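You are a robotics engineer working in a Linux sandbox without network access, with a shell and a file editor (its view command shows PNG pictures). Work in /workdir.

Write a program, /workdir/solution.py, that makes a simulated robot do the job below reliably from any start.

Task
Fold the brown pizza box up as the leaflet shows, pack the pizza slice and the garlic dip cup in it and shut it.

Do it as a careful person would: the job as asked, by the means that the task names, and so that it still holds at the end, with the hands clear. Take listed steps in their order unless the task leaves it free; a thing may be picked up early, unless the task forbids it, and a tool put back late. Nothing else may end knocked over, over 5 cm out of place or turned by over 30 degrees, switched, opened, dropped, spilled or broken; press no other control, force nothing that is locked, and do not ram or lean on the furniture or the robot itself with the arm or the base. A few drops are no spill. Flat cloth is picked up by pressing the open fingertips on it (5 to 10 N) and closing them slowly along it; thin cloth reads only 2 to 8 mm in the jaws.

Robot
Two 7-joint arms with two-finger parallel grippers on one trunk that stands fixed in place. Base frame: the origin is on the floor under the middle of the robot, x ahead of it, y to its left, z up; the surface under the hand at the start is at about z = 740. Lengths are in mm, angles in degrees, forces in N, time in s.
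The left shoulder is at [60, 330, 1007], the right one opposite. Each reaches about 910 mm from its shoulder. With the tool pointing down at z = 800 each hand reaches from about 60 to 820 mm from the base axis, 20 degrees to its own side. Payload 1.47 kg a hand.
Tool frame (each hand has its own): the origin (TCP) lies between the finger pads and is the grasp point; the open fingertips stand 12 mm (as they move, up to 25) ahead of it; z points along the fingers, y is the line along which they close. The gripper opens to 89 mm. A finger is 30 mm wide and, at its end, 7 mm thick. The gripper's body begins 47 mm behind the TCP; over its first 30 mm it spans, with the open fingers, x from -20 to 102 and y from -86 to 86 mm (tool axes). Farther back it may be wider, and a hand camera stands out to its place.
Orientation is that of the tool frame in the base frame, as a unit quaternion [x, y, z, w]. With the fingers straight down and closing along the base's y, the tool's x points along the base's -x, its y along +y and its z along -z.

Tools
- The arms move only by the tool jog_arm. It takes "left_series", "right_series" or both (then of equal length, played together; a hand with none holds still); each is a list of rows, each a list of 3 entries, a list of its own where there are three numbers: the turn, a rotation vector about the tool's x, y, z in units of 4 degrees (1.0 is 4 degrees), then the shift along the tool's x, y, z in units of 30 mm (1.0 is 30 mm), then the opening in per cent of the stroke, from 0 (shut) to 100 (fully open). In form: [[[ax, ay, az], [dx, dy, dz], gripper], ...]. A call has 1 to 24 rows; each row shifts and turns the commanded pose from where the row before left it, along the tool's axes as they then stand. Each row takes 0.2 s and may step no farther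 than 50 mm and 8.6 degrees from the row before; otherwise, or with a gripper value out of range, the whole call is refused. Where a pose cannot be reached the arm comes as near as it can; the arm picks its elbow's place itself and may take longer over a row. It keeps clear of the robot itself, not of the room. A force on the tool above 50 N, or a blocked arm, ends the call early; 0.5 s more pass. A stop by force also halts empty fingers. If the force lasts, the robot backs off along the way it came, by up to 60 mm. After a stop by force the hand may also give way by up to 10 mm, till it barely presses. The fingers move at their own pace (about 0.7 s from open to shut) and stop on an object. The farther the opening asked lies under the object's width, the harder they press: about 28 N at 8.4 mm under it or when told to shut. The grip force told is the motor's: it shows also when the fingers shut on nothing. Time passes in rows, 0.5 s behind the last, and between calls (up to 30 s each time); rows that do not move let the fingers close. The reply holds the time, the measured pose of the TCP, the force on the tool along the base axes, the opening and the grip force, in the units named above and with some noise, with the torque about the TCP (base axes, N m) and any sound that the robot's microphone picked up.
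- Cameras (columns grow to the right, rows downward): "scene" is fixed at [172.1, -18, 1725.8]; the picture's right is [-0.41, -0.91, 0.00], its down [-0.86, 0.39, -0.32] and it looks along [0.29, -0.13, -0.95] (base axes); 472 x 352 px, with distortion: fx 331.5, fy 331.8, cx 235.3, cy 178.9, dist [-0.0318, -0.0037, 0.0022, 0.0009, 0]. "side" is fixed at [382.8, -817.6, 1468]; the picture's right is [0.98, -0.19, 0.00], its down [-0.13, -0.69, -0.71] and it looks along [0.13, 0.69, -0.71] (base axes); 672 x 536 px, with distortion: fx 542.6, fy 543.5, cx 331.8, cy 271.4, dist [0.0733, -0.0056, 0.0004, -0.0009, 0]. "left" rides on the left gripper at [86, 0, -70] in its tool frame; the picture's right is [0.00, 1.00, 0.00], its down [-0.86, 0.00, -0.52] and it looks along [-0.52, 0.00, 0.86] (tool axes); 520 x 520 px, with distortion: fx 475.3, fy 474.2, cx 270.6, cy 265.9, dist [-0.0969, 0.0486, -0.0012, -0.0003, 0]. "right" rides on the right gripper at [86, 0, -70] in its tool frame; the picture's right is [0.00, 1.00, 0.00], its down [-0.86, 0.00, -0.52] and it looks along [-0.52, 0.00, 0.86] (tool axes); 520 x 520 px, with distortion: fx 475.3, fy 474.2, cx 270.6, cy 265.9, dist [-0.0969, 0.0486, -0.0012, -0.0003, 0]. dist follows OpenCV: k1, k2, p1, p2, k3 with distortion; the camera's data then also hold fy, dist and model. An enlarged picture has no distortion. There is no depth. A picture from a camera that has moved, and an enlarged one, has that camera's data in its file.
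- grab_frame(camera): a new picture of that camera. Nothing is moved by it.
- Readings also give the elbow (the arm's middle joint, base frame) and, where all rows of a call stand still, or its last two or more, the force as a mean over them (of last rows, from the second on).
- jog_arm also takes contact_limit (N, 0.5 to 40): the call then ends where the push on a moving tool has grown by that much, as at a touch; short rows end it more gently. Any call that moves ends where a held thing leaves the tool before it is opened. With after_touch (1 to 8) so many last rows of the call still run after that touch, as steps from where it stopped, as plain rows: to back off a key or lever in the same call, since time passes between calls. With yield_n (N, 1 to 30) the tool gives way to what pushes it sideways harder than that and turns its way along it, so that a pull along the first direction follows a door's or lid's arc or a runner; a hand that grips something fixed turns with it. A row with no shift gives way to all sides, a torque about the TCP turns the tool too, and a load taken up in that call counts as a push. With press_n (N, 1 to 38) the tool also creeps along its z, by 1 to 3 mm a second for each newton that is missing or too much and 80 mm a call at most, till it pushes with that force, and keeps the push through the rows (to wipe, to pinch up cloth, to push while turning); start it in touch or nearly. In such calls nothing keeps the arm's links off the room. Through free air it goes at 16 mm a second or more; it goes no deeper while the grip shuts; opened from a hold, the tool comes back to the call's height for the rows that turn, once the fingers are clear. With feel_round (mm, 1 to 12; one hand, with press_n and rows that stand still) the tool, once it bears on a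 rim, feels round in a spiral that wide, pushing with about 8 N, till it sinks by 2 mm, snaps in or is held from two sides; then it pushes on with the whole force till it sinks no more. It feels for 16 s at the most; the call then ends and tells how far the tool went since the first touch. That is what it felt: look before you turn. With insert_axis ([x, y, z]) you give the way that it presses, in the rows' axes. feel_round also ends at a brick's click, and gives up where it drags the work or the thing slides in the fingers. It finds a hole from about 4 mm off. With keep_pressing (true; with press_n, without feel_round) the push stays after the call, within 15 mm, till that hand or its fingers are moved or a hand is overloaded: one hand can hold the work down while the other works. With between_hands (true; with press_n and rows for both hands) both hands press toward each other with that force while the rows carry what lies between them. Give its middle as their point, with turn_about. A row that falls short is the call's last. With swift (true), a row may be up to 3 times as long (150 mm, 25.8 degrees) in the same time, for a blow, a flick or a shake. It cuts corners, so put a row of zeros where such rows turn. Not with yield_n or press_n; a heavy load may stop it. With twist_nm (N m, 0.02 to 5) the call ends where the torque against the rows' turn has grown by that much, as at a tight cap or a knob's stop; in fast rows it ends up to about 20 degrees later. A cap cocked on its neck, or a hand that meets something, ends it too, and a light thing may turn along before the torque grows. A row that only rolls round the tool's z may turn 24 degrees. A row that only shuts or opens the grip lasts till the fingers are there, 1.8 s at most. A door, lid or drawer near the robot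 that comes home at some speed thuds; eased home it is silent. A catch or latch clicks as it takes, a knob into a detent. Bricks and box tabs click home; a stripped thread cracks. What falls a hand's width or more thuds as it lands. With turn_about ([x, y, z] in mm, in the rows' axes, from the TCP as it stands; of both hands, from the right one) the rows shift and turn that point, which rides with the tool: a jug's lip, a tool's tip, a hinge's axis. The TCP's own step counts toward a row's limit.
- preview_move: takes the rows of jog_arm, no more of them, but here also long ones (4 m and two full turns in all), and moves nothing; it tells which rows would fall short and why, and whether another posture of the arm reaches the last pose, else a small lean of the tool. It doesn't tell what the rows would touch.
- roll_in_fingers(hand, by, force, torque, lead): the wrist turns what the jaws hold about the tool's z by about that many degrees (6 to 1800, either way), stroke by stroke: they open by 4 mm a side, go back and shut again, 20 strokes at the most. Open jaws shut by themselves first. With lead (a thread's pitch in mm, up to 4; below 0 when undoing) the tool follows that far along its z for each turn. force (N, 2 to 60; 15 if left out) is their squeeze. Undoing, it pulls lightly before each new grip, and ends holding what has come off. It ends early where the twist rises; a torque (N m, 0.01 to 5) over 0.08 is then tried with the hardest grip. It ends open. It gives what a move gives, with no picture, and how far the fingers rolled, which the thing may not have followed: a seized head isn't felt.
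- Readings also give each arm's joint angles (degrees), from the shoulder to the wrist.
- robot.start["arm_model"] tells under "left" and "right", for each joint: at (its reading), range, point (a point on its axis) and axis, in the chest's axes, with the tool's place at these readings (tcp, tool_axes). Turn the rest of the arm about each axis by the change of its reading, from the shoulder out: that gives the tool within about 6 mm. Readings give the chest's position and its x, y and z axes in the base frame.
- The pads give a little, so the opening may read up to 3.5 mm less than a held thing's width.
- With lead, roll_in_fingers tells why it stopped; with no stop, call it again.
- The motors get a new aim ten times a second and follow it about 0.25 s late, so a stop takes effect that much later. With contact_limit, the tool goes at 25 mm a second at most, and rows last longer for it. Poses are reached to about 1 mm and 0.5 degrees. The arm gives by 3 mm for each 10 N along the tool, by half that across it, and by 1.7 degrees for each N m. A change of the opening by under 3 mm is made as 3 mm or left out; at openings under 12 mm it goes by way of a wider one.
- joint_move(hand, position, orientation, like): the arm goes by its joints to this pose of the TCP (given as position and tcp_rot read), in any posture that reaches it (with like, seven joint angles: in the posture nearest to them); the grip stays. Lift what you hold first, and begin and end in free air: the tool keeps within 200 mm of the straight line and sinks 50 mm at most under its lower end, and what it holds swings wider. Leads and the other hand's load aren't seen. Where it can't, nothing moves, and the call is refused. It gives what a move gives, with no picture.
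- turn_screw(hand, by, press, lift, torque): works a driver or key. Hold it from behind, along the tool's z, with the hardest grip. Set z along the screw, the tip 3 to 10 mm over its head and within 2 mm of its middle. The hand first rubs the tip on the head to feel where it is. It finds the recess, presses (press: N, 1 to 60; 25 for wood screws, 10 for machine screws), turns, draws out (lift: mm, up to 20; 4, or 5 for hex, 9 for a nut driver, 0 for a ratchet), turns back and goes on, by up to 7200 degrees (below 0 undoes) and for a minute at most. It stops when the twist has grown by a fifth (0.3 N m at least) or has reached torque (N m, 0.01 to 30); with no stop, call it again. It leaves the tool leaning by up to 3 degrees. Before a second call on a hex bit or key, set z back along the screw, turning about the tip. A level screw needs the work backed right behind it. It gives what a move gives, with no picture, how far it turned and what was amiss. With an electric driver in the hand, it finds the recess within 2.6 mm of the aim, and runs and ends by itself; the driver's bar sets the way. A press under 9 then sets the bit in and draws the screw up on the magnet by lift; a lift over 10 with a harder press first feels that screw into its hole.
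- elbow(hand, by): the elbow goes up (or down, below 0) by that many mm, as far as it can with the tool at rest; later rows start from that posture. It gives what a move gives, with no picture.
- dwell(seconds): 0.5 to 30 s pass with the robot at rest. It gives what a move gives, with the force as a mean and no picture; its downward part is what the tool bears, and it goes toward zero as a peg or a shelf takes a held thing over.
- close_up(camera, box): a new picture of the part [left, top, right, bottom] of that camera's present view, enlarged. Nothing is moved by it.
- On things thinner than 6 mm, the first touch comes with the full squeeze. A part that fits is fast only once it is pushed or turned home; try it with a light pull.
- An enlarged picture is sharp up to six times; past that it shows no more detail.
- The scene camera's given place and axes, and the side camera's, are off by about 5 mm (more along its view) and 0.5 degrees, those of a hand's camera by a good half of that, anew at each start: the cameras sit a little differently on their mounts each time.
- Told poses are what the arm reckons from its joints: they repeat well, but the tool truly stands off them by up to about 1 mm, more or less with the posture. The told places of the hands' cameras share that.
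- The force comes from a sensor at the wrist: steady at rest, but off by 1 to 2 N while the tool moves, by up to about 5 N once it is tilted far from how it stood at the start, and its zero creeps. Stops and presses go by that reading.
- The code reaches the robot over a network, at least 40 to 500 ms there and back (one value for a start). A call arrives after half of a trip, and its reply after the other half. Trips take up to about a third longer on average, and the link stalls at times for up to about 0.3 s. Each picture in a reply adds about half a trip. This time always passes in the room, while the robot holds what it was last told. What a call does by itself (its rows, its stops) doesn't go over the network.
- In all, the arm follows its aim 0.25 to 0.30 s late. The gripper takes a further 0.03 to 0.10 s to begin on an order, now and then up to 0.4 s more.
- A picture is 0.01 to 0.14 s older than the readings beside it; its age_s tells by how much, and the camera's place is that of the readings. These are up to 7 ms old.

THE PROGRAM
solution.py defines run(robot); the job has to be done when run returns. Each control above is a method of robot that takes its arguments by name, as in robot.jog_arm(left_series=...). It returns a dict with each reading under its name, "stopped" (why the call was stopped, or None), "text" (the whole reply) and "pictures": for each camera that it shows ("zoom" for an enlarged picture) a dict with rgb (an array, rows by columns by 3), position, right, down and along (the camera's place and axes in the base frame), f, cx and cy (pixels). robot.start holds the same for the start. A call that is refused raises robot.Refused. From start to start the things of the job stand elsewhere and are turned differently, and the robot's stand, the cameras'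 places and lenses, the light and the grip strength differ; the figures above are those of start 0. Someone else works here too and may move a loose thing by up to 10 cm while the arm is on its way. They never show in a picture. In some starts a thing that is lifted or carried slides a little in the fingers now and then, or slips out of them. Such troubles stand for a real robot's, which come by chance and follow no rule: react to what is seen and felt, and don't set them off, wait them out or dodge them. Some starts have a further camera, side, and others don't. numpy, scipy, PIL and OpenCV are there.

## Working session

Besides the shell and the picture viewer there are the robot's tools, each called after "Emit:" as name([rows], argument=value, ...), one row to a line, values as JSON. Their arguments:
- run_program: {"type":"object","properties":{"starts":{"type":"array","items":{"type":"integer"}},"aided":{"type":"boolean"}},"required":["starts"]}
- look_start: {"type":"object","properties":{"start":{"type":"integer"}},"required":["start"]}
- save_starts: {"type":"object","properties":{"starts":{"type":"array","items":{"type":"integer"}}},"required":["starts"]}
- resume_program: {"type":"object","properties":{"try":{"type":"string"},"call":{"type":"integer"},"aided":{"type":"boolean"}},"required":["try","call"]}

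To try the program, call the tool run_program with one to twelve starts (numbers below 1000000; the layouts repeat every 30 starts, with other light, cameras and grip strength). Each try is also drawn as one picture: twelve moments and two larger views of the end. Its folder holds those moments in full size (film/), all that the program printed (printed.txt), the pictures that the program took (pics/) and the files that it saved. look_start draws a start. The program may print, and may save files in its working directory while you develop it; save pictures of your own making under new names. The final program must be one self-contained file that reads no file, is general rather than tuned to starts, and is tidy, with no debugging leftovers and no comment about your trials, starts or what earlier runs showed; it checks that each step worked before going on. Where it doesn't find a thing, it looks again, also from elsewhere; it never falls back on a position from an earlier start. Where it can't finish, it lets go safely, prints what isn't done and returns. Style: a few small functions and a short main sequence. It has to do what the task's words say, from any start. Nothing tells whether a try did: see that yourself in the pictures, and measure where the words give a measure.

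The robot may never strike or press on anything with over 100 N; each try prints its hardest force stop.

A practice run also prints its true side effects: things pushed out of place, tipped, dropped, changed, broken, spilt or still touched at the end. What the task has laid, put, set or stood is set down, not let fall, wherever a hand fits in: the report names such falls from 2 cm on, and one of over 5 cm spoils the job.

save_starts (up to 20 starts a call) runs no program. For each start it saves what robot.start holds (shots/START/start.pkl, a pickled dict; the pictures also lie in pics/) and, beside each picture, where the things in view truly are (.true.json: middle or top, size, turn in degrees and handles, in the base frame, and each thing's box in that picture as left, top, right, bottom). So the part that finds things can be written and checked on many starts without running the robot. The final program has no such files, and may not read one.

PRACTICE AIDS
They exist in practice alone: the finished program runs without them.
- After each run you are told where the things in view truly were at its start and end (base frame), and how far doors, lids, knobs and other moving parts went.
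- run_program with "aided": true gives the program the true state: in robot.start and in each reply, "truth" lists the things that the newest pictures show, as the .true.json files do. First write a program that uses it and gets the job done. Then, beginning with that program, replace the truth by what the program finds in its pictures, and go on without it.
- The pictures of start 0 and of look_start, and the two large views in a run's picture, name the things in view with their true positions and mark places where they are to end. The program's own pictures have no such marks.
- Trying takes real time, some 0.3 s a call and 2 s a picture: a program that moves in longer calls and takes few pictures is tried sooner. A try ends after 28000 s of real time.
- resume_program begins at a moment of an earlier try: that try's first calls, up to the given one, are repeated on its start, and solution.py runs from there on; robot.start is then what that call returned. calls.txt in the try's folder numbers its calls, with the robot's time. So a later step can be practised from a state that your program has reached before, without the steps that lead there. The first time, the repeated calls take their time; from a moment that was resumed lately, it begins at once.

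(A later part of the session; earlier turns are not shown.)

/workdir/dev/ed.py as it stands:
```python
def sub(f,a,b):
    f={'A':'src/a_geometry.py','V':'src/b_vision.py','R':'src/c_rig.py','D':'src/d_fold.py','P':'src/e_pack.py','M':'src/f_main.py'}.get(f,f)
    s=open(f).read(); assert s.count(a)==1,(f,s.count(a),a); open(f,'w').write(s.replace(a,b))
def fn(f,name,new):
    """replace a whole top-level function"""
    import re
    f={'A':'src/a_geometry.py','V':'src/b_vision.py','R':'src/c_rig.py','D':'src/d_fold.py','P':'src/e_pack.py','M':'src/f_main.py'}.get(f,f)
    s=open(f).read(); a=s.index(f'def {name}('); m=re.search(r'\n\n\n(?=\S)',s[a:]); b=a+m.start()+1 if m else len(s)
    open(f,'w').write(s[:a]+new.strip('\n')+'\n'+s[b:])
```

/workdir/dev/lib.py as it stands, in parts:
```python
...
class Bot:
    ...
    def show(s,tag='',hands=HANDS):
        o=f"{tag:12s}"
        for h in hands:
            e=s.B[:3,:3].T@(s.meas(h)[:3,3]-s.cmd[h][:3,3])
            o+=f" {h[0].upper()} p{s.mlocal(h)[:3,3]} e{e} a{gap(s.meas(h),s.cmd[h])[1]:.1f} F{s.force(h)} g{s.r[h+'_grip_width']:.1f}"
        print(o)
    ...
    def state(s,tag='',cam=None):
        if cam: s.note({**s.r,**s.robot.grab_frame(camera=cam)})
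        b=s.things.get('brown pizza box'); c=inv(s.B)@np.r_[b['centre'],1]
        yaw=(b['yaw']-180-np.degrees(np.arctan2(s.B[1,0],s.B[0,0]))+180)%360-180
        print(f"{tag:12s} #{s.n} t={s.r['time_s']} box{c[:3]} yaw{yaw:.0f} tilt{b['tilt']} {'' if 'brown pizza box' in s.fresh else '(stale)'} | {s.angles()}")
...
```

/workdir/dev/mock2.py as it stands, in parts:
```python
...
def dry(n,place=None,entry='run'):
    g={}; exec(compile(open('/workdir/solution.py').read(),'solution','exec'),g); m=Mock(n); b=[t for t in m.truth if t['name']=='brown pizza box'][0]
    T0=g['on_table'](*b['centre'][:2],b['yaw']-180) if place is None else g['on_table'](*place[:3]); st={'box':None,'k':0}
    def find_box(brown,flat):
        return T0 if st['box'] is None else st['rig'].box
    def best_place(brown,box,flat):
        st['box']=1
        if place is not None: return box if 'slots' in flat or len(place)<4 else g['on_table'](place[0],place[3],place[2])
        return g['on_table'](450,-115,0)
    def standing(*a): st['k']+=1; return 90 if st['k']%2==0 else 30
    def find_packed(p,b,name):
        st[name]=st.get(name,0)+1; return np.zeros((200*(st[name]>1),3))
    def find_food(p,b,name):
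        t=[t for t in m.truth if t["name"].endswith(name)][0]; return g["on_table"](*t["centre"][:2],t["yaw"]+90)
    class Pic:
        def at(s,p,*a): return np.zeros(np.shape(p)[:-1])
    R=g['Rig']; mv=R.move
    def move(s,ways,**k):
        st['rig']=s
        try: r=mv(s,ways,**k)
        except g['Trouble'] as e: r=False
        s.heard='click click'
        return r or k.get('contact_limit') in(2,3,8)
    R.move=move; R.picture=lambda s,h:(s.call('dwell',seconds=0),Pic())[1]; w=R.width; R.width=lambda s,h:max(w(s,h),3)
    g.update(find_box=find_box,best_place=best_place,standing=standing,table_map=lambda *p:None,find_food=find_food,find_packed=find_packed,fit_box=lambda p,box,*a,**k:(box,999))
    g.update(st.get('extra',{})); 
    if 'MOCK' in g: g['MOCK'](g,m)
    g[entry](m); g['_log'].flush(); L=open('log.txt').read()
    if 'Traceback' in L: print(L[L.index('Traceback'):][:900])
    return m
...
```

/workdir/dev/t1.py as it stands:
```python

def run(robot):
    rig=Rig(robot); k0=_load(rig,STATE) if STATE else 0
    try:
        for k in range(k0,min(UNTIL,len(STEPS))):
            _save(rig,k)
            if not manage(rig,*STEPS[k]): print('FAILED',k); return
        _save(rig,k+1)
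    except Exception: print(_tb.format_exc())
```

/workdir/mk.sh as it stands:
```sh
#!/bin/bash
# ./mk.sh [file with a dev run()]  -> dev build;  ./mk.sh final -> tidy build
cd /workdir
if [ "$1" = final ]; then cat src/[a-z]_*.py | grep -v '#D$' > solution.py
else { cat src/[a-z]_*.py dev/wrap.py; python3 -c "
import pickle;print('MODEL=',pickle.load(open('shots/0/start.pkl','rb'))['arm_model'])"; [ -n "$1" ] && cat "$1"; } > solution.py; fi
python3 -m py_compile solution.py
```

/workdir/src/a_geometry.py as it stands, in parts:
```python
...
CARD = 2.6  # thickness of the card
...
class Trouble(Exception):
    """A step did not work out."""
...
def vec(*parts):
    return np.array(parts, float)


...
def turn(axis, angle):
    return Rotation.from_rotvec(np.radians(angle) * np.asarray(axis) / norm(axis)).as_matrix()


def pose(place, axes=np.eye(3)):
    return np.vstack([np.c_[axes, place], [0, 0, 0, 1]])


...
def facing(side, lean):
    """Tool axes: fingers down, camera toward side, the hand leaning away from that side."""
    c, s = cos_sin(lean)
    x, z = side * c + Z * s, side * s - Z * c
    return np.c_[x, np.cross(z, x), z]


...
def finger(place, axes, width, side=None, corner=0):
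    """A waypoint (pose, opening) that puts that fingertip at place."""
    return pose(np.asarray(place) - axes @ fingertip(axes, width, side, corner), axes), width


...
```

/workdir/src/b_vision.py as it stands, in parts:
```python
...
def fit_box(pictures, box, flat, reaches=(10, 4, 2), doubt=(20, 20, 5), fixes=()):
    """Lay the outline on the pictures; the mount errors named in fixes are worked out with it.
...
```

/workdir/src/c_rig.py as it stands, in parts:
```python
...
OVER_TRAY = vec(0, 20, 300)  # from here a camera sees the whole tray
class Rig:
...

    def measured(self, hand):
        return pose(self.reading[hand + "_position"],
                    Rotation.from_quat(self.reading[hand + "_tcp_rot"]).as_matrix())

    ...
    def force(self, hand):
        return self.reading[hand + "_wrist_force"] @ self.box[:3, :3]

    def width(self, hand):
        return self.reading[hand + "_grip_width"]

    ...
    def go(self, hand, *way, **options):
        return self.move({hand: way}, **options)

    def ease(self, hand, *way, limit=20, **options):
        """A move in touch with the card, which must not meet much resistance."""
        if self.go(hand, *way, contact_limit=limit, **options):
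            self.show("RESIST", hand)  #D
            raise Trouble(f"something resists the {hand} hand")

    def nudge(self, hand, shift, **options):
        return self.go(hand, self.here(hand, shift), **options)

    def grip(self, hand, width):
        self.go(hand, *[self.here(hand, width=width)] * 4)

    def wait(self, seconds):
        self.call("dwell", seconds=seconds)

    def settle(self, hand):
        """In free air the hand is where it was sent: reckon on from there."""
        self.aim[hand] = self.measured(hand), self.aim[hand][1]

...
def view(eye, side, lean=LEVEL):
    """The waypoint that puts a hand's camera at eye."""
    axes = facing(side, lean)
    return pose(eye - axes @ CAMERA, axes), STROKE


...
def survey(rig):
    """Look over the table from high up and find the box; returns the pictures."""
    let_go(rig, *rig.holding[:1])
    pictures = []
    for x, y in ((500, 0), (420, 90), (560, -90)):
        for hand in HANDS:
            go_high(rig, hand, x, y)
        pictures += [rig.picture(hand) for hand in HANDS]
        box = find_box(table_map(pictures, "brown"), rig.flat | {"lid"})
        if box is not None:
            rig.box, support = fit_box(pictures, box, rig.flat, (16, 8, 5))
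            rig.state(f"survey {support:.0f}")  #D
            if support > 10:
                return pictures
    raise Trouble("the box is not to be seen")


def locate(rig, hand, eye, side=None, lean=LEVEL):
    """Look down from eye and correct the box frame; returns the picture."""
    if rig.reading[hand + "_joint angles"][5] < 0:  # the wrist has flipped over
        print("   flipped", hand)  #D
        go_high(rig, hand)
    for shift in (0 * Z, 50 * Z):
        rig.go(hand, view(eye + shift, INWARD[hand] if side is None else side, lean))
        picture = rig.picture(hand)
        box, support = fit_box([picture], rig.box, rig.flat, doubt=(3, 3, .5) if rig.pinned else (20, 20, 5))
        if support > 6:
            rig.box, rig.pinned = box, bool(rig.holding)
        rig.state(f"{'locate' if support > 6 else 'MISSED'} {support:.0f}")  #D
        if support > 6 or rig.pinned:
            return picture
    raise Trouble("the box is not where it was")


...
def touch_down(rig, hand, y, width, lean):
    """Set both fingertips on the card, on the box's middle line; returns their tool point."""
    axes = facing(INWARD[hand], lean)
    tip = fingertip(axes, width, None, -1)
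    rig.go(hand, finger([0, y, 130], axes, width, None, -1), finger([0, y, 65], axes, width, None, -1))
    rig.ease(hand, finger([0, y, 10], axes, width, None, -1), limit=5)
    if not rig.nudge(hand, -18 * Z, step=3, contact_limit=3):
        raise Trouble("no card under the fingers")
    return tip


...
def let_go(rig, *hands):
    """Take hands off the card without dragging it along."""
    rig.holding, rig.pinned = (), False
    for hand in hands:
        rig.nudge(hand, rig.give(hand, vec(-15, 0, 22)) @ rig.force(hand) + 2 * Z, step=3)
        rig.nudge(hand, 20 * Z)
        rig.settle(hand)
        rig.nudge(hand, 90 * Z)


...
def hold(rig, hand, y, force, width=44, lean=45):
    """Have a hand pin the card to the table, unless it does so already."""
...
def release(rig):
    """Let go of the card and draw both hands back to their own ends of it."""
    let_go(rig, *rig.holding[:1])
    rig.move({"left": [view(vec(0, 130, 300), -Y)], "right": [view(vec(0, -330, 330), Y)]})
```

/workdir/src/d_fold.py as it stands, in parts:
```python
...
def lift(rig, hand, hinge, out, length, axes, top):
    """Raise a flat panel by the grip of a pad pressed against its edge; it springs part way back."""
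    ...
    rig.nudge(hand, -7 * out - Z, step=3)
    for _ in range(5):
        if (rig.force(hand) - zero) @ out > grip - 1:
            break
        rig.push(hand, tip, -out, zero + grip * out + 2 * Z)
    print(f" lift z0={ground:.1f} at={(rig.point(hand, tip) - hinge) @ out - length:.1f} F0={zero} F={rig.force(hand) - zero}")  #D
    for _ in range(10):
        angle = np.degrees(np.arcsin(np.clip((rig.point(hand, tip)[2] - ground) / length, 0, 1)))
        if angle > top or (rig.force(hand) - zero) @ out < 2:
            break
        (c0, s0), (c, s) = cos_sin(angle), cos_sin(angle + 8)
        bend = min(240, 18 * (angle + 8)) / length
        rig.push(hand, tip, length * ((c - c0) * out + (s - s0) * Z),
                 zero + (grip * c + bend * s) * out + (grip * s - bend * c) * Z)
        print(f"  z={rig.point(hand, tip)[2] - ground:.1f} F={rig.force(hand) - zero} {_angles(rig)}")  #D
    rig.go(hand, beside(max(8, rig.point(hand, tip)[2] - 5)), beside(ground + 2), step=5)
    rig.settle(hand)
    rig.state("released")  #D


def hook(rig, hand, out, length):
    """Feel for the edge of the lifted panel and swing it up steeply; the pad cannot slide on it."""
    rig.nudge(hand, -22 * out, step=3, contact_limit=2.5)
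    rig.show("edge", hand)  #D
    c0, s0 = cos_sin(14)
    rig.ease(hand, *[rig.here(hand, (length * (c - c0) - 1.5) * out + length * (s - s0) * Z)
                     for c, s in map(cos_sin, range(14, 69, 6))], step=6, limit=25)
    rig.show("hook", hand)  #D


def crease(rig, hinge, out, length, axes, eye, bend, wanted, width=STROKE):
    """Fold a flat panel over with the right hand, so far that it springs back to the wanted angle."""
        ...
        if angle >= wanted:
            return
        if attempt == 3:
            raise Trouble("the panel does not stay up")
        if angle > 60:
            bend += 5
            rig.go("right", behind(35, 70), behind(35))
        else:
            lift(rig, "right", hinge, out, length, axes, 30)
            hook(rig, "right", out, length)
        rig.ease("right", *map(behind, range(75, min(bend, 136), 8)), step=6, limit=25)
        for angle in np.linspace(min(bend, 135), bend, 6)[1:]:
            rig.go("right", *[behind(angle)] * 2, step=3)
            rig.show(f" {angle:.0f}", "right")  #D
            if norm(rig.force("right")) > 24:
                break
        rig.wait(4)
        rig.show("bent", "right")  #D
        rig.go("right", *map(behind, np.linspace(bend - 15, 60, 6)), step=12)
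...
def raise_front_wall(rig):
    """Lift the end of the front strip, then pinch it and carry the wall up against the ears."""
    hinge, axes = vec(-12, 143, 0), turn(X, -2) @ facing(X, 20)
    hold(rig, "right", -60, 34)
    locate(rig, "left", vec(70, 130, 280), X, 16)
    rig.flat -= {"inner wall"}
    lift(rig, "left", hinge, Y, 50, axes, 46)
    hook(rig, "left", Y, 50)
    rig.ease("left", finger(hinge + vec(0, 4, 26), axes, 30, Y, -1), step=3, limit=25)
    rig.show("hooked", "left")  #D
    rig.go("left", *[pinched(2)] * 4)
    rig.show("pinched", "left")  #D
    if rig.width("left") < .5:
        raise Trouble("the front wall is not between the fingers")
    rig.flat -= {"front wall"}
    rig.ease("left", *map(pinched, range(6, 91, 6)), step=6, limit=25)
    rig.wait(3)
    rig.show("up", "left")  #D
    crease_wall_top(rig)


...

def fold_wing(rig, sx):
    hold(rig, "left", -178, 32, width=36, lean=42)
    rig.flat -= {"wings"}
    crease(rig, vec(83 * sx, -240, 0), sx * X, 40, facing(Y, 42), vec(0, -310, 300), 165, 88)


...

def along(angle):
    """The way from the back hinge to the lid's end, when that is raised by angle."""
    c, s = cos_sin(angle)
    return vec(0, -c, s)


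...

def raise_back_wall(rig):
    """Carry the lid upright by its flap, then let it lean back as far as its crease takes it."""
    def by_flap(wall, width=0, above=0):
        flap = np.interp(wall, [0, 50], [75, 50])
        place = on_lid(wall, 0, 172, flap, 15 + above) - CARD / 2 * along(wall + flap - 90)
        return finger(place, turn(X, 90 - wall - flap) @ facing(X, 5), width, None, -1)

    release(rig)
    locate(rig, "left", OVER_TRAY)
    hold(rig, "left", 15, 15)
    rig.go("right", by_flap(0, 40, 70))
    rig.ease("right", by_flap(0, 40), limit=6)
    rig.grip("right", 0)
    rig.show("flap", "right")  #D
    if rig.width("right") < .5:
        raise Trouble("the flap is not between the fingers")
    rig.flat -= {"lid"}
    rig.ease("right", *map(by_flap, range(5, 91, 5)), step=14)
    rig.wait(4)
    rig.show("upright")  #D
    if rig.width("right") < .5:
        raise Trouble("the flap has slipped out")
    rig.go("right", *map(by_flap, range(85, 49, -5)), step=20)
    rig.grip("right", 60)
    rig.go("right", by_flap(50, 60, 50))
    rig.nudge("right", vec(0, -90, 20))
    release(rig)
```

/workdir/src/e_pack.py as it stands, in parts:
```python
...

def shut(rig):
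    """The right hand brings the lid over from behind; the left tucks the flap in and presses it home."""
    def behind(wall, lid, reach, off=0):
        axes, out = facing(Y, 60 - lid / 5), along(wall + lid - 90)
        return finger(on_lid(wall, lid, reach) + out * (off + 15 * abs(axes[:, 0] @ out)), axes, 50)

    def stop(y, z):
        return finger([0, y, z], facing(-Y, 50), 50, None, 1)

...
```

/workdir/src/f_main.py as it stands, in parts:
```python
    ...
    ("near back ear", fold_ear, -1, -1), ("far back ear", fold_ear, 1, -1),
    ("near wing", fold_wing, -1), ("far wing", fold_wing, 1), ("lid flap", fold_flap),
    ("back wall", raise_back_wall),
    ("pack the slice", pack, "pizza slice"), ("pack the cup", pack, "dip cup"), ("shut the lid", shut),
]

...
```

```bash
cd /workdir; cp -r src /tmp/src_precrease; python3 - <<'E'
import sys; sys.path.insert(0,'dev')
from ed import *
sub('R','''    def measured(self, hand):''','''    def lying(self):
        """The panels that lie on the table: once the back wall is folded, the lid does so only if pinned."""
        if "lid" in self.flat or self.holding:
            return self.flat | {"lid"}
        return self.flat - {"wings", "flap"}

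    def measured(self, hand):''')
sub('R','fit_box(pictures, box, rig.flat, (16, 8, 5))','fit_box(pictures, box, rig.lying(), (16, 8, 5))')
sub('R','box, support = fit_box([picture], rig.box, rig.flat, doubt=(3, 3, .5) if rig.pinned else (20, 20, 5))',
 'box, support = fit_box([picture], rig.box, rig.lying(), doubt=(3, 3, .5) if rig.pinned else (20, 20, 5))')
sub('R','''finger([0, y, 130], axes, width, None, -1), finger([0, y, 65], axes, width, None, -1))''','''finger([0, y, 130], axes, width, None, -1), finger([0, y, 80], axes, width, None, -1))''')
sub('R','''        rig.nudge(hand, 20 * Z)
        rig.settle(hand)
        rig.nudge(hand, 90 * Z)
''','''        rig.nudge(hand, 70 * Z, step=8)
        rig.settle(hand)
        rig.nudge(hand, 40 * Z)
''')
s=open('src/d_fold.py').read()
a=s.index('def fold_wing'); tail='''def raise_back_wall(rig):
    """Swing the tray up by its front wall, which folds the back wall on to the ears, and lay it down again."""
    def by_front_wall(angle, width=0, above=0):
        swing = pose([0, -91.5, CARD], turn(X, angle)) @ pose([0, 91.5, -CARD / 2])
        return swing @ finger([-14, 88.5, 24 + above], facing(X, 15), width, None, -1)[0], width

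    release(rig)
    locate(rig, "left", OVER_TRAY)
    rig.move({"left": [view(vec(0, 330, 330), -Y)], "right": [by_front_wall(0, 36, 150)]})
    rig.go("right", by_front_wall(0, 36, 45))
    rig.ease("right", by_front_wall(0, 36), limit=6)
    rig.grip("right", 0)
    rig.show("pinch", "right")  #D
    if not 5 < rig.width("right") < 14:
        raise Trouble("the front wall is not between the fingers")
    rig.flat -= {"lid"}
    rig.ease("right", *map(by_front_wall, range(5, 91, 5)), step=9, limit=15)
    rig.wait(4)
    rig.show("upright", "right")  #D
    rig.state("up", "left")  #D
    if rig.width("right") < 5:
        raise Trouble("the front wall has slipped out")
    rig.go("right", *map(by_front_wall, range(85, -1, -5)), step=16)
    rig.grip("right", 36)
    rig.go("right", by_front_wall(0, 36, 150))


def pin_lid(rig):
    """Press the slanting lid down on the table; the tray tips up meanwhile."""
    if not rig.holding:
        release(rig)
        locate(rig, "left", OVER_TRAY)
        hold(rig, "left", -178, 32, width=36, lean=42)


def fold_wing(rig, sx):
    pin_lid(rig)
    rig.flat -= {"wings"}
    crease(rig, vec(83 * sx, -240, 0), sx * X, 40, facing(Y, 42), vec(0, -310, 300), 165, 88)


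def fold_flap(rig):
    pin_lid(rig)
    crease(rig, vec(-30, -312, 0), -Y, 41, facing(X, 20), vec(0, -310, 300), 115, 58, width=30)
    rig.flat -= {"flap"}
    release(rig)
'''
b=s.index('def along'); c=s.index('def raise_back_wall'); geo=s[b:c]
open('src/d_fold.py','w').write(s[:a]+tail)
sub('P','def shut(rig):',geo+'def shut(rig):')
sub('M','''    ("near wing", fold_wing, -1), ("far wing", fold_wing, 1), ("lid flap", fold_flap),
    ("back wall", raise_back_wall),
''','''    ("back wall", raise_back_wall),
    ("near wing", fold_wing, -1), ("far wing", fold_wing, 1), ("lid flap", fold_flap),
''')
sub('D','''        if angle > top or (rig.force(hand) - zero) @ out < 2:
            break
''','''        gripped = (rig.force(hand) - zero) @ out > 2
        if angle > top or not gripped:
            break
''')
sub('D','''    rig.state("released")  #D
''','''    rig.state("released")  #D
    return gripped
''')
sub('D','''            lift(rig, "right", hinge, out, length, axes, 30)
            hook(rig, "right", out, length)
''','''            raise_edge(rig, "right", hinge, out, length, axes, 30)
''')
sub('D','''    lift(rig, "left", hinge, Y, 50, axes, 46)
    hook(rig, "left", Y, 50)
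''','''    raise_edge(rig, "left", hinge, Y, 50, axes, 46)
''')
sub('D','''def hook(rig, hand, out, length):
    """Feel for the edge of the lifted panel and swing it up steeply; the pad cannot slide on it."""
''','''def raise_edge(rig, hand, hinge, out, length, axes, top):
    """Lift a flat panel, feel for its edge again and swing it up steeply; the pad cannot slide on it."""
    if not any(lift(rig, hand, hinge, out, length, axes, top) for _ in range(3)):
        raise Trouble("the panel's edge slips off the finger")
''')
sub('dev/mock2.py',"        s.heard='click click'","        s.heard='click click'")
sub('dev/mock2.py',"R.width=lambda s,h:max(w(s,h),3)","R.width=lambda s,h:max(w(s,h),8)\n    lf=g['lift']; g['lift']=lambda *a:(lf(*a),True)[1]")
E
grep -n "raise_edge" -A3 src/d_fold.py | head -5; ./mk.sh dev/t1.py; for s in 1 '(380,-60,0)' '(530,-130,0)' '(450,-250,5)' '(400,-250,-5)' '(520,0,0)'; do python3 dev/mock2.py $s; grep -a "TROUBLE\|FAILED" /tmp/mock/log.txt | head -5; done
```

```text
53:def raise_edge(rig, hand, hinge, out, length, axes, top):
54-    """Lift a flat panel, feel for its edge again and swing it up steeply; the pad cannot slide on it."""
55-    if not any(lift(rig, hand, hinge, out, length, axes, top) for _ in range(3)):
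56-        raise Trouble("the panel's edge slips off the finger")
--
1 calls 381 time 574 close {62: 7, 63: 15, 286: 9, 287: 1, 288: 2, 289: 1, 290: 2, 292: 2, 293: 1} short []
(380,-60,0) calls 382 time 572 close {62: 2, 63: 10, 264: 12, 286: 12, 287: 6, 288: 5, 289: 4, 290: 5, 292: 1, 293: 5} short [(149, 'left short by 17 q=[173. -72. -96. 127.  82. -80. -59.]'), (150, 'left short by 33 q=[173. -71. -97. 126.  84. -80. -62.]'), 151, 152, 153, 154, 155, 156, 157, 158, 159, 160, 161, 162, 166, 185, 186]
(530,-130,0) calls 381 time 578 close {62: 13, 63: 14, 286: 9, 287: 3, 288: 1, 289: 1, 290: 1, 292: 2, 293: 3} short []
(450,-250,5) calls 383 time 581 close {62: 11, 63: 13, 285: 15, 286: 6, 287: 0, 288: 1, 289: 1, 290: 1, 291: 12, 292: 2, 293: 5} short [(223, 'left short by 4 q=[ 53.  88.  25.  28.   0.  30. -39.]'), (224, 'left short by 2 q=[ 54.  91.  25.  23.   0.  31. -39.]'), 349]
(400,-250,-5) calls 383 time 579 close {62: 12, 63: 13, 286: 14, 287: 5, 288: 2, 289: 1, 290: 2, 292: 2, 293: 7} short []
(520,0,0) calls 381 time 576 close {49: 11, 62: 8, 63: 10, 264: 13, 286: 8, 287: 4, 288: 2, 289: 1, 290: 1, 291: 15, 292: 2, 293: 2} short []
```

```bash
cd /workdir; ls; wc -l src/*; cat mk.sh rs.sh lg.sh sh.sh mg.sh; cat src/a_geometry.py
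```

```text
__pycache__
dev
lg.sh
mg.sh
mk.sh
pics
rs.sh
runs
sh.sh
shots
solution.py
src
start0
summ.py
  128 src/a_geometry.py
  183 src/b_vision.py
  289 src/c_rig.py
  271 src/d_fold.py
  154 src/e_pack.py
   57 src/f_main.py
 1082 total
#!/bin/bash
# ./mk.sh [file with a dev run()]  -> dev build;  ./mk.sh final -> tidy build
cd /workdir
if [ "$1" = final ]; then cat src/[a-z]_*.py | grep -v '#D$' > solution.py
else { cat src/[a-z]_*.py dev/wrap.py; python3 -c "
import pickle;print('MODEL=',pickle.load(open('shots/0/start.pkl','rb'))['arm_model'])"; [ -n "$1" ] && cat "$1"; } > solution.py; fi
python3 -m py_compile solution.py
#!/bin/bash
# ./rs.sh <until> <run dir>:<step> ...: dev build that resumes at a step
cd /workdir; ./mk.sh ${T:-dev/t1.py}; python3 - "$@" <<'P'
import pickle,sys,re
L=[]
for a in sys.argv[2:]:
    r,k=a.split(':'); d=pickle.load(open(f'runs/{r}/st_{int(k):02d}.pkl','rb'))
    if 't' not in d: d['t']=float(re.search(rf"STEP {k} .* t=(\d+)",open(f'runs/{r}/log.txt').read())[1])
    L.append(d); print('resume',r,'call',d['n'])
open('solution.py','a').write('STATE=%r\nUNTIL=%s\n'%(L,sys.argv[1]))
P
#!/bin/bash
# ./lg.sh <start> [run]  condensed log
cd /workdir; d=$(ls -d runs/${2:-*}_start$1 | tail -1); echo "== $d"; cat $d/log.txt | grep -v '^    [ a-zA-Z~^_]*[~^(.]\|Traceback\|_save(rig\|in run$' | sed -E 's/np.(float|int)(64|32)//g; s/[RL]s=(89|9[01]) ?//g; s/[RL][fb]e=(8[6-9]|9[0-3]|-[0-9]+) ?//g; s/ fw=(89|90|91) wt=(8[5-9]|9[0-5]) iw=(8[5-9]|9[0-5])//; s/  +/ /g; s/\[ /[/g; s/ \]/]/g; s/File "[^"]*", //; s/ e\[-?0. -?0. -?0.\]//g' | cut -c1-200
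#!/bin/bash
cd /workdir; ./lg.sh $1 $2 | grep -v '^ #\|^ z=' | sed -E 's/[RL]s=8[4-8] //g; s/[RL][fb]e=8[2-8] //g; s/ fw=(89|90) wt=8[0-9] iw=9[0-9]//'
#!/bin/bash
# ./mg.sh <start> <from> <to> [run]: montage of grabbed pictures
cd /workdir; python3 -c "
import cv2,glob,numpy as np,os
d=sorted(glob.glob('runs/${4:-*}_start$1'))[-1]
f=sorted(glob.glob(d+'/g_*.png'))[$2:$3]
W=${W:-330}
im=[cv2.putText(cv2.resize(cv2.convertScaleAbs(cv2.imread(x),alpha=1.4),(W,W),interpolation=cv2.INTER_AREA),os.path.basename(x)[2:5],(4,16),0,.55,(0,255,255),1) for x in f]
C=min(4,len(im))
while len(im)%C: im.append(0*im[0])
cv2.imwrite('pics/m.png',np.vstack([np.hstack(im[k:k+C]) for k in range(0,len(im),C)]))"
"""Fold a flat pizza box as its leaflet shows, pack the slice and the dip cup, and shut it.

Lengths are in mm, angles in degrees, forces in N. Unless said otherwise, places are in the box
frame: its origin is on the table under the middle of the base, X points to the far side wall,
Y to the front wall and Z up.
"""
import re
from contextlib import suppress

import cv2
import numpy as np
from numpy.linalg import inv, norm
from scipy.optimize import least_squares
from scipy.spatial.transform import Rotation

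X, Y, Z = np.eye(3)
HANDS = ("left", "right")
TABLE = 740.0  # height of the table in the base frame
STROKE = 88.8  # full opening of a gripper
CARD = 2.6  # thickness of the card
WALL = 48.5  # height of a wall, from crease to crease

# The far half of each panel of the flat blank; the near half is its mirror image.
PANELS = {
    "base": [(0, -91.5), (86.5, -91.5), (86.5, 91.5), (0, 91.5)],
    "sides": [(86.5, -89), (135, -89), (135, 89), (86.5, 89)],
    "front ears": [(90, 89), (133, 89), (133, 128.5), (123, 148.5), (90, 148.5)],
    "back ears": [(90, -89), (90, -143), (123, -143), (133.5, -123), (133.5, -89)],
    "front wall": [(0, 91.5), (87.5, 91.5), (87.5, 141), (0, 141)],
    "inner wall": [(0, 141), (84, 141), (81, 193), (65, 193), (63, 196), (33, 196), (31, 193), (0, 193)],
    "slots": [(29.5, 83), (29.5, 88), (66, 88), (66, 83)],  # holes in the base, for the tabs
    "lid": [(0, -91.5), (0, -313), (83, -313), (83, -140), (86.5, -140), (86.5, -91.5)],
    "wings": [(83, -145), (83, -306), (123, -290), (123, -190), (114, -172), (106, -160), (97, -150.5)],
    "flap": [(0, -313), (0, -353), (66, -353), (78, -313)],
}

# Length, width and height; where each goes in the box, and which way the hand then faces.
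FOOD = {
    "pizza slice": {"size": (110, 54, 20), "place": (-32, -6), "azimuth": -90, "opening": 48},
    "dip cup": {"size": (48, 48, 24), "place": (36, -6), "azimuth": 0, "opening": 44},
}


class Trouble(Exception):
    """A step did not work out."""


# ---------------------------------------------------------------- geometry

def vec(*parts):
    return np.array(parts, float)


def cos_sin(angle):
    return np.cos(np.radians(angle)), np.sin(np.radians(angle))


def turn(axis, angle):
    return Rotation.from_rotvec(np.radians(angle) * np.asarray(axis) / norm(axis)).as_matrix()


def pose(place, axes=np.eye(3)):
    return np.vstack([np.c_[axes, place], [0, 0, 0, 1]])


def on_table(x, y, yaw):
    return pose([x, y, TABLE], turn(Z, yaw))


def apply(frame, points):
    return np.asarray(points, float) @ frame[:3, :3].T + frame[:3, 3]


def rotvec(frame):
    return Rotation.from_matrix(frame[:3, :3]).as_rotvec(degrees=True)


def glide(start, end, step, swing):
    """Poses from start to end, at most step mm and swing degrees apart."""
    shift, spin = end[:3, 3] - start[:3, 3], rotvec(inv(start) @ end)
    count = max(1, int(np.ceil(max(norm(shift) / step, norm(spin) / swing) - 1e-6)))
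    return [pose(start[:3, 3] + t * shift,
                 start[:3, :3] @ Rotation.from_rotvec(t * spin, degrees=True).as_matrix())
            for t in np.arange(1, count + 1) / count]


def facing(side, lean):
    """Tool axes: fingers down, camera toward side, the hand leaning away from that side."""
    c, s = cos_sin(lean)
    x, z = side * c + Z * s, side * s - Z * c
    return np.c_[x, np.cross(z, x), z]


def fingertip(axes, width, side=None, corner=0):
    """In tool axes: the pad's end on the finger toward side (else midway), at a corner (-1, 0, 1)."""
    ahead = np.interp(width / STROKE, [0, .12, .25, .5, .75, 1], [24.3, 25, 25.2, 23.7, 19.4, 12.5])
    return vec(15 * corner, 0 if side is None else np.sign(axes[:, 1] @ side) * width / 2, ahead)


def finger(place, axes, width, side=None, corner=0):
    """A waypoint (pose, opening) that puts that fingertip at place."""
    return pose(np.asarray(place) - axes @ fingertip(axes, width, side, corner), axes), width


def covers(panels, points):
    """Which of the points lie on the named panels of the flat blank."""
    shapes = [np.float32(PANELS[name]) for name in panels]
    return np.array([any(cv2.pointPolygonTest(shape, (abs(x), y), False) >= 0 for shape in shapes)
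                     for x, y in points[:, :2].tolist()])


def outline(flat):
    """Points round the flat panels, their outward normals, and which lie at a raised panel's foot."""
    points, normals, holes = [], [], []
    for name in flat:
        for start, end in zip(np.array(PANELS[name]), np.roll(PANELS[name], -1, 0)):
            length = norm(end - start)
            way = np.r_[end - start, 0] / length
            for along in np.arange(1.5, length - 1.4, .5 if length < 6 else 3):
                points.append(np.r_[start, 0] + along * way)
                normals.append(np.cross(way, Z))
                holes.append(name == "slots")
    points, normals = (np.vstack([v, np.multiply(v, [-1, 1, 1])]) for v in (points, normals))
    holes = np.tile(holes, 2)
    keep = holes | ~covers(flat, points + 4 * normals)
    foot = ~holes & covers(set(PANELS) - set(flat), points + normals)
    return (points + normals * foot[:, None] * CARD / 2)[keep], normals[keep], foot[keep]
```

```bash
cd /workdir; cat src/c_rig.py
```

```text
# ---------------------------------------------------------------- the robot

INWARD = {"left": -Y, "right": Y}
CAMERA = vec(86, 0, -70)  # in the tool frame; it looks straight down when the hand leans by LEVEL
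LEVEL = 31
OVER_TRAY = vec(0, 20, 300)  # from here a camera sees the whole tray


class Rig:
    """The robot, and what it knows of the box. A waypoint is a pose and an opening."""

    def __init__(self, robot):
        self.robot, self.reading = robot, dict(robot.start)
        self.box, self.flat = on_table(*IDEAL, 0), set(PANELS)
        self.fix = {hand: np.zeros(6) for hand in HANDS}
        self.aim = {hand: (self.measured(hand), min(self.width(hand), STROKE)) for hand in HANDS}
        self.holding = ()  # which hand pins the card, and where
        self.pinned = False  # whether the box was seen since that hand came down
        self.heard = ""

    def call(self, control, **arguments):
        try:
            reply = getattr(self.robot, control)(**arguments)
        except self.robot.Refused as refusal:
            raise Trouble(f"{control} was refused: {refusal}") from None
        self.reading.update(reply)
        self.heard += "".join(line for line in reply["text"].splitlines() if line.startswith("heard"))
        self.note(control, reply)  #D
        return reply

    def lying(self):
        """The panels that lie on the table: once the back wall is folded, the lid does so only if pinned."""
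        if "lid" in self.flat or self.holding:
            return self.flat | {"lid"}
        return self.flat - {"wings", "flap"}

    def measured(self, hand):
        return pose(self.reading[hand + "_position"],
                    Rotation.from_quat(self.reading[hand + "_tcp_rot"]).as_matrix())

    def point(self, hand, tip):
        """Where a point of the tool is."""
        return apply(inv(self.box) @ self.measured(hand), tip)

    def force(self, hand):
        return self.reading[hand + "_wrist_force"] @ self.box[:3, :3]

    def width(self, hand):
        return self.reading[hand + "_grip_width"]

    def here(self, hand, shift=(0, 0, 0), width=None):
        """The waypoint that the hand was last sent to, shifted or with another opening."""
        frame, opening = self.aim[hand]
        return pose(shift) @ inv(self.box) @ frame, opening if width is None else width

    def move(self, ways, step=40, swing=8, loaded=False, **options):
        """Take each hand through its waypoints. Returns whether a touch ended the move."""
        legs = {hand: [self.aim[hand]] for hand in ways}
        for hand, way in ways.items():
            for frame, width in way:
                start, opening = legs[hand][-1]
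                poses = glide(start, self.box @ frame, step, swing)
                legs[hand] += zip(poses, np.linspace(opening, width, len(poses) + 1)[1:])
        row, rows = 1, max(map(len, legs.values()))
        while row < rows:
            parts = {hand: (leg + leg[-1:] * rows)[row:min(row + 24, rows)] for hand, leg in legs.items()}
            reply = self.call("jog_arm", **options, **{
                hand + "_series": series(self.aim[hand][0], part) for hand, part in parts.items()})
            stopped = reply["stopped"]
            done = int(re.search(r"row (\d+)", stopped)[1]) if stopped and "row " in stopped else 24
            for hand, part in parts.items():
                frame, width = part[:done][-1]
                self.aim[hand] = (self.measured(hand) if stopped or "press_n" in options else frame), width
                if "out of reach" in reply["text"] and norm((self.measured(hand) - frame)[:3, 3]) > 8:
                    self.aim[hand] = self.measured(hand), width
                    raise Trouble(f"the {hand} arm does not reach")
            if stopped and "as much as was asked" in stopped:
                return True
            if stopped and (loaded or "left the tool" not in stopped):
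                raise Trouble(stopped)
            row += done
        return False

    def go(self, hand, *way, **options):
        return self.move({hand: way}, **options)

    def ease(self, hand, *way, limit=20, **options):
        """A move in touch with the card, which must not meet much resistance."""
        if self.go(hand, *way, contact_limit=limit, **options):
            self.show("RESIST", hand)  #D
            raise Trouble(f"something resists the {hand} hand")

    def nudge(self, hand, shift, **options):
        return self.go(hand, self.here(hand, shift), **options)

    def grip(self, hand, width):
        self.go(hand, *[self.here(hand, width=width)] * 4)

    def wait(self, seconds):
        self.call("dwell", seconds=seconds)

    def settle(self, hand):
        """In free air the hand is where it was sent: reckon on from there."""
        self.aim[hand] = self.measured(hand), self.aim[hand][1]

    def picture(self, hand):
        data = self.call("grab_frame", camera=hand)["pictures"][hand]
        self.settle(hand)
        return Picture(data, self.fix[hand])

    def give(self, hand, tip):
        """How far a point of the tool yields to a force (3 x 3, mm per N): joints, then wrist."""
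        model, chain, levers = self.robot.start["arm_model"][hand], np.eye(4), []
        tool = self.measured(hand)
        point = apply(tool, tip) - self.reading["chest position"]
        for place, axis, angle, start in zip(model["point"], model["axis"],
                                             self.reading[hand + "_joint angles"], model["at"]):
            levers.append(np.cross(chain[:3, :3] @ axis, point - apply(chain, place)))
            axes = turn(axis, angle - start)
            chain = chain @ pose(place - axes @ place, axes)
        levers, offset = np.array(levers), tool[:3, :3] @ tip
        joints = levers.T @ np.diag([.3, .9, 1.6, 1, 0, 1.8, 3.2]) @ levers * 1e-6
        wrist = (.127 * np.eye(3) + .116 * np.outer(tool[:3, 2], tool[:3, 2])
                 + 19e-6 * (offset @ offset * np.eye(3) - np.outer(offset, offset)))
        return self.box[:3, :3].T @ (joints + wrist) @ self.box[:3, :3]

    def push(self, hand, tip, shift, force):
        """Shift a point of the tool while bringing the force on it to force."""
        self.nudge(hand, shift - self.give(hand, tip) @ (force - self.force(hand)), step=3)


def series(start, waypoints):
    """Rows for jog_arm."""
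    rows = []
    for frame, width in waypoints:
        step, start = inv(start) @ frame, frame
        rows.append([(rotvec(step) / 4).tolist(), (step[:3, 3] / 30).tolist(),
                     float(np.clip(100 * width / STROKE, 0, 100))])
    return rows


def view(eye, side, lean=LEVEL):
    """The waypoint that puts a hand's camera at eye."""
    axes = facing(side, lean)
    return pose(eye - axes @ CAMERA, axes), STROKE


# ---------------------------------------------------------------- finding and placing the box

POSTURE = {"left": [25, 0, -30, 80, 30, 100, -90], "right": [60, -5, -60, 70, 20, 105, -90]}


def go_high(rig, hand, x=500, y=0):
    """Take a hand straight up, then by its joints to a lookout, in the arm's usual posture."""
    frame, _ = view(vec(x, y + (200 if hand == "left" else -330), TABLE + 600), INWARD[hand])
    with suppress(Trouble):  # as high as the wrist allows
        rig.nudge(hand, Z * max(0, TABLE + 380 - rig.aim[hand][0][2, 3]))
    rig.call("joint_move", hand=hand, position=frame[:3, 3].tolist(), like=POSTURE[hand],
             orientation=Rotation.from_matrix(frame[:3, :3]).as_quat().tolist())
    rig.aim[hand] = frame, rig.aim[hand][1]
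    rig.grip(hand, STROKE)


def survey(rig):
    """Look over the table from high up and find the box; returns the pictures."""
    let_go(rig, *rig.holding[:1])
    pictures = []
    for x, y in ((500, 0), (420, 90), (560, -90)):
        for hand in HANDS:
            go_high(rig, hand, x, y)
        pictures += [rig.picture(hand) for hand in HANDS]
        box = find_box(table_map(pictures, "brown"), rig.flat | {"lid"})
        if box is not None:
            rig.box, support = fit_box(pictures, box, rig.lying(), (16, 8, 5))
            rig.state(f"survey {support:.0f}")  #D
            if support > 10:
                return pictures
    raise Trouble("the box is not to be seen")


def locate(rig, hand, eye, side=None, lean=LEVEL):
    """Look down from eye and correct the box frame; returns the picture."""
    if rig.reading[hand + "_joint angles"][5] < 0:  # the wrist has flipped over
        print("   flipped", hand)  #D
        go_high(rig, hand)
    for shift in (0 * Z, 50 * Z):
        rig.go(hand, view(eye + shift, INWARD[hand] if side is None else side, lean))
        picture = rig.picture(hand)
        box, support = fit_box([picture], rig.box, rig.lying(), doubt=(3, 3, .5) if rig.pinned else (20, 20, 5))
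        if support > 6:
            rig.box, rig.pinned = box, bool(rig.holding)
        rig.state(f"{'locate' if support > 6 else 'MISSED'} {support:.0f}")  #D
        if support > 6 or rig.pinned:
            return picture
    raise Trouble("the box is not where it was")


def calibrate(rig):
    """Work out how the hand cameras sit, from views of the flat blank with the hands turned."""
    pictures = []
    for left, right in ((view(vec(0, 110, 300), -Y), view(vec(0, -240, 300), Y)),
                        (view(vec(110, 120, 270), X, 8), view(vec(110, -230, 270), X, 8)),
                        (view(vec(0, 190, 250), -Y, 55), view(vec(0, -300, 250), Y, 55))):
        rig.move({"left": [left], "right": [right]})
        pictures += [rig.picture(hand) for hand in HANDS]
    box, support = fit_box(pictures, rig.box, rig.flat, (12, 6, 3, 2), fixes=list(rig.fix.values()))
    if support < 150:
        for fix in rig.fix.values():
            fix[:] = 0
        raise Trouble("the blank is not where it was")
    rig.box = box
    rig.state(f"calib {support:.0f} {rig.fix}")  #D


def touch_down(rig, hand, y, width, lean):
    """Set both fingertips on the card, on the box's middle line; returns their tool point."""
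    axes = facing(INWARD[hand], lean)
    tip = fingertip(axes, width, None, -1)
    rig.go(hand, finger([0, y, 130], axes, width, None, -1), finger([0, y, 80], axes, width, None, -1))
    rig.ease(hand, finger([0, y, 10], axes, width, None, -1), limit=5)
    if not rig.nudge(hand, -18 * Z, step=3, contact_limit=3):
        raise Trouble("no card under the fingers")
    return tip


def press(rig, force, ways, **options):
    """Bear down with force through the waypoints; with two hands, both must lean alike."""
    down = -rig.aim[next(iter(ways))][0][2, :3]
    rig.move(ways, press_n=force, insert_axis=down.tolist(), **options)


def let_go(rig, *hands):
    """Take hands off the card without dragging it along."""
    rig.holding, rig.pinned = (), False
    for hand in hands:
        rig.nudge(hand, rig.give(hand, vec(-15, 0, 22)) @ rig.force(hand) + 2 * Z, step=3)
        rig.nudge(hand, 70 * Z, step=8)
        rig.settle(hand)
        rig.nudge(hand, 40 * Z)


def make_room(rig):
    """Slide the box under the fingertips of both hands to where they can work on it."""
    spots = {"right": -260, "left": 125 if "front wall" in rig.flat else 35}  # far apart, to turn it
    for attempt in range(7):
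        odd = table_map(survey(rig), "odd")
        shift = inv(rig.box) @ best_place(odd, rig.box, rig.flat)
        if norm(shift[:3, 3]) < 16 + 4 * attempt and norm(rotvec(shift)) < 5 + attempt:
            return
        travel = max(norm(apply(shift, y * Y) - y * Y) for y in spots.values())
        share = min(1.25, 180 / travel)  # the card lags behind the fingers
        shift = pose(share * shift[:3, 3], turn(Z, share * rotvec(shift)[2]))
        locate(rig, "right", vec(0, -220, 330))
        for hand, y in spots.items():
            touch_down(rig, hand, y, 50, 40)
        press(rig, 9, {hand: [rig.here(hand)] * 3 for hand in HANDS})
        rig.show("press")  #D
        press(rig, 9, {hand: [(shift @ rig.here(hand)[0], 50)] for hand in HANDS}, step=8.5, swing=2.5)
        rig.show("slid")  #D
        rig.box = rig.box @ shift
        let_go(rig, *HANDS)
        rig.state("slid", "right")  #D
    raise Trouble("the box does not slide")


def hold(rig, hand, y, force, width=44, lean=45):
    """Have a hand pin the card to the table, unless it does so already."""
    if rig.holding == (hand, y):
        return
    release(rig)
    tip = touch_down(rig, hand, y, width, lean)
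    first = min(force, 18 / norm(rig.give(hand, tip) @ Z))  # an arm that lags farther counts as blocked
    for _ in range(4):
        now = rig.force(hand)
        if abs(first - now[2]) < 3 and norm(now[:2]) < 2.5:
            break
        rig.push(hand, tip, 0 * Z, min(first, now[2] + 16) * Z)
        rig.show(f"push {first:.0f} {rig.give(hand, tip) @ Z * 10}", hand)  #D
    press(rig, force, {hand: [rig.here(hand)] * 3}, keep_pressing=True)
    rig.holding = hand, y
    rig.show("hold", hand)  #D


def release(rig):
    """Let go of the card and draw both hands back to their own ends of it."""
    let_go(rig, *rig.holding[:1])
    rig.move({"left": [view(vec(0, 130, 300), -Y)], "right": [view(vec(0, -330, 330), Y)]})
```

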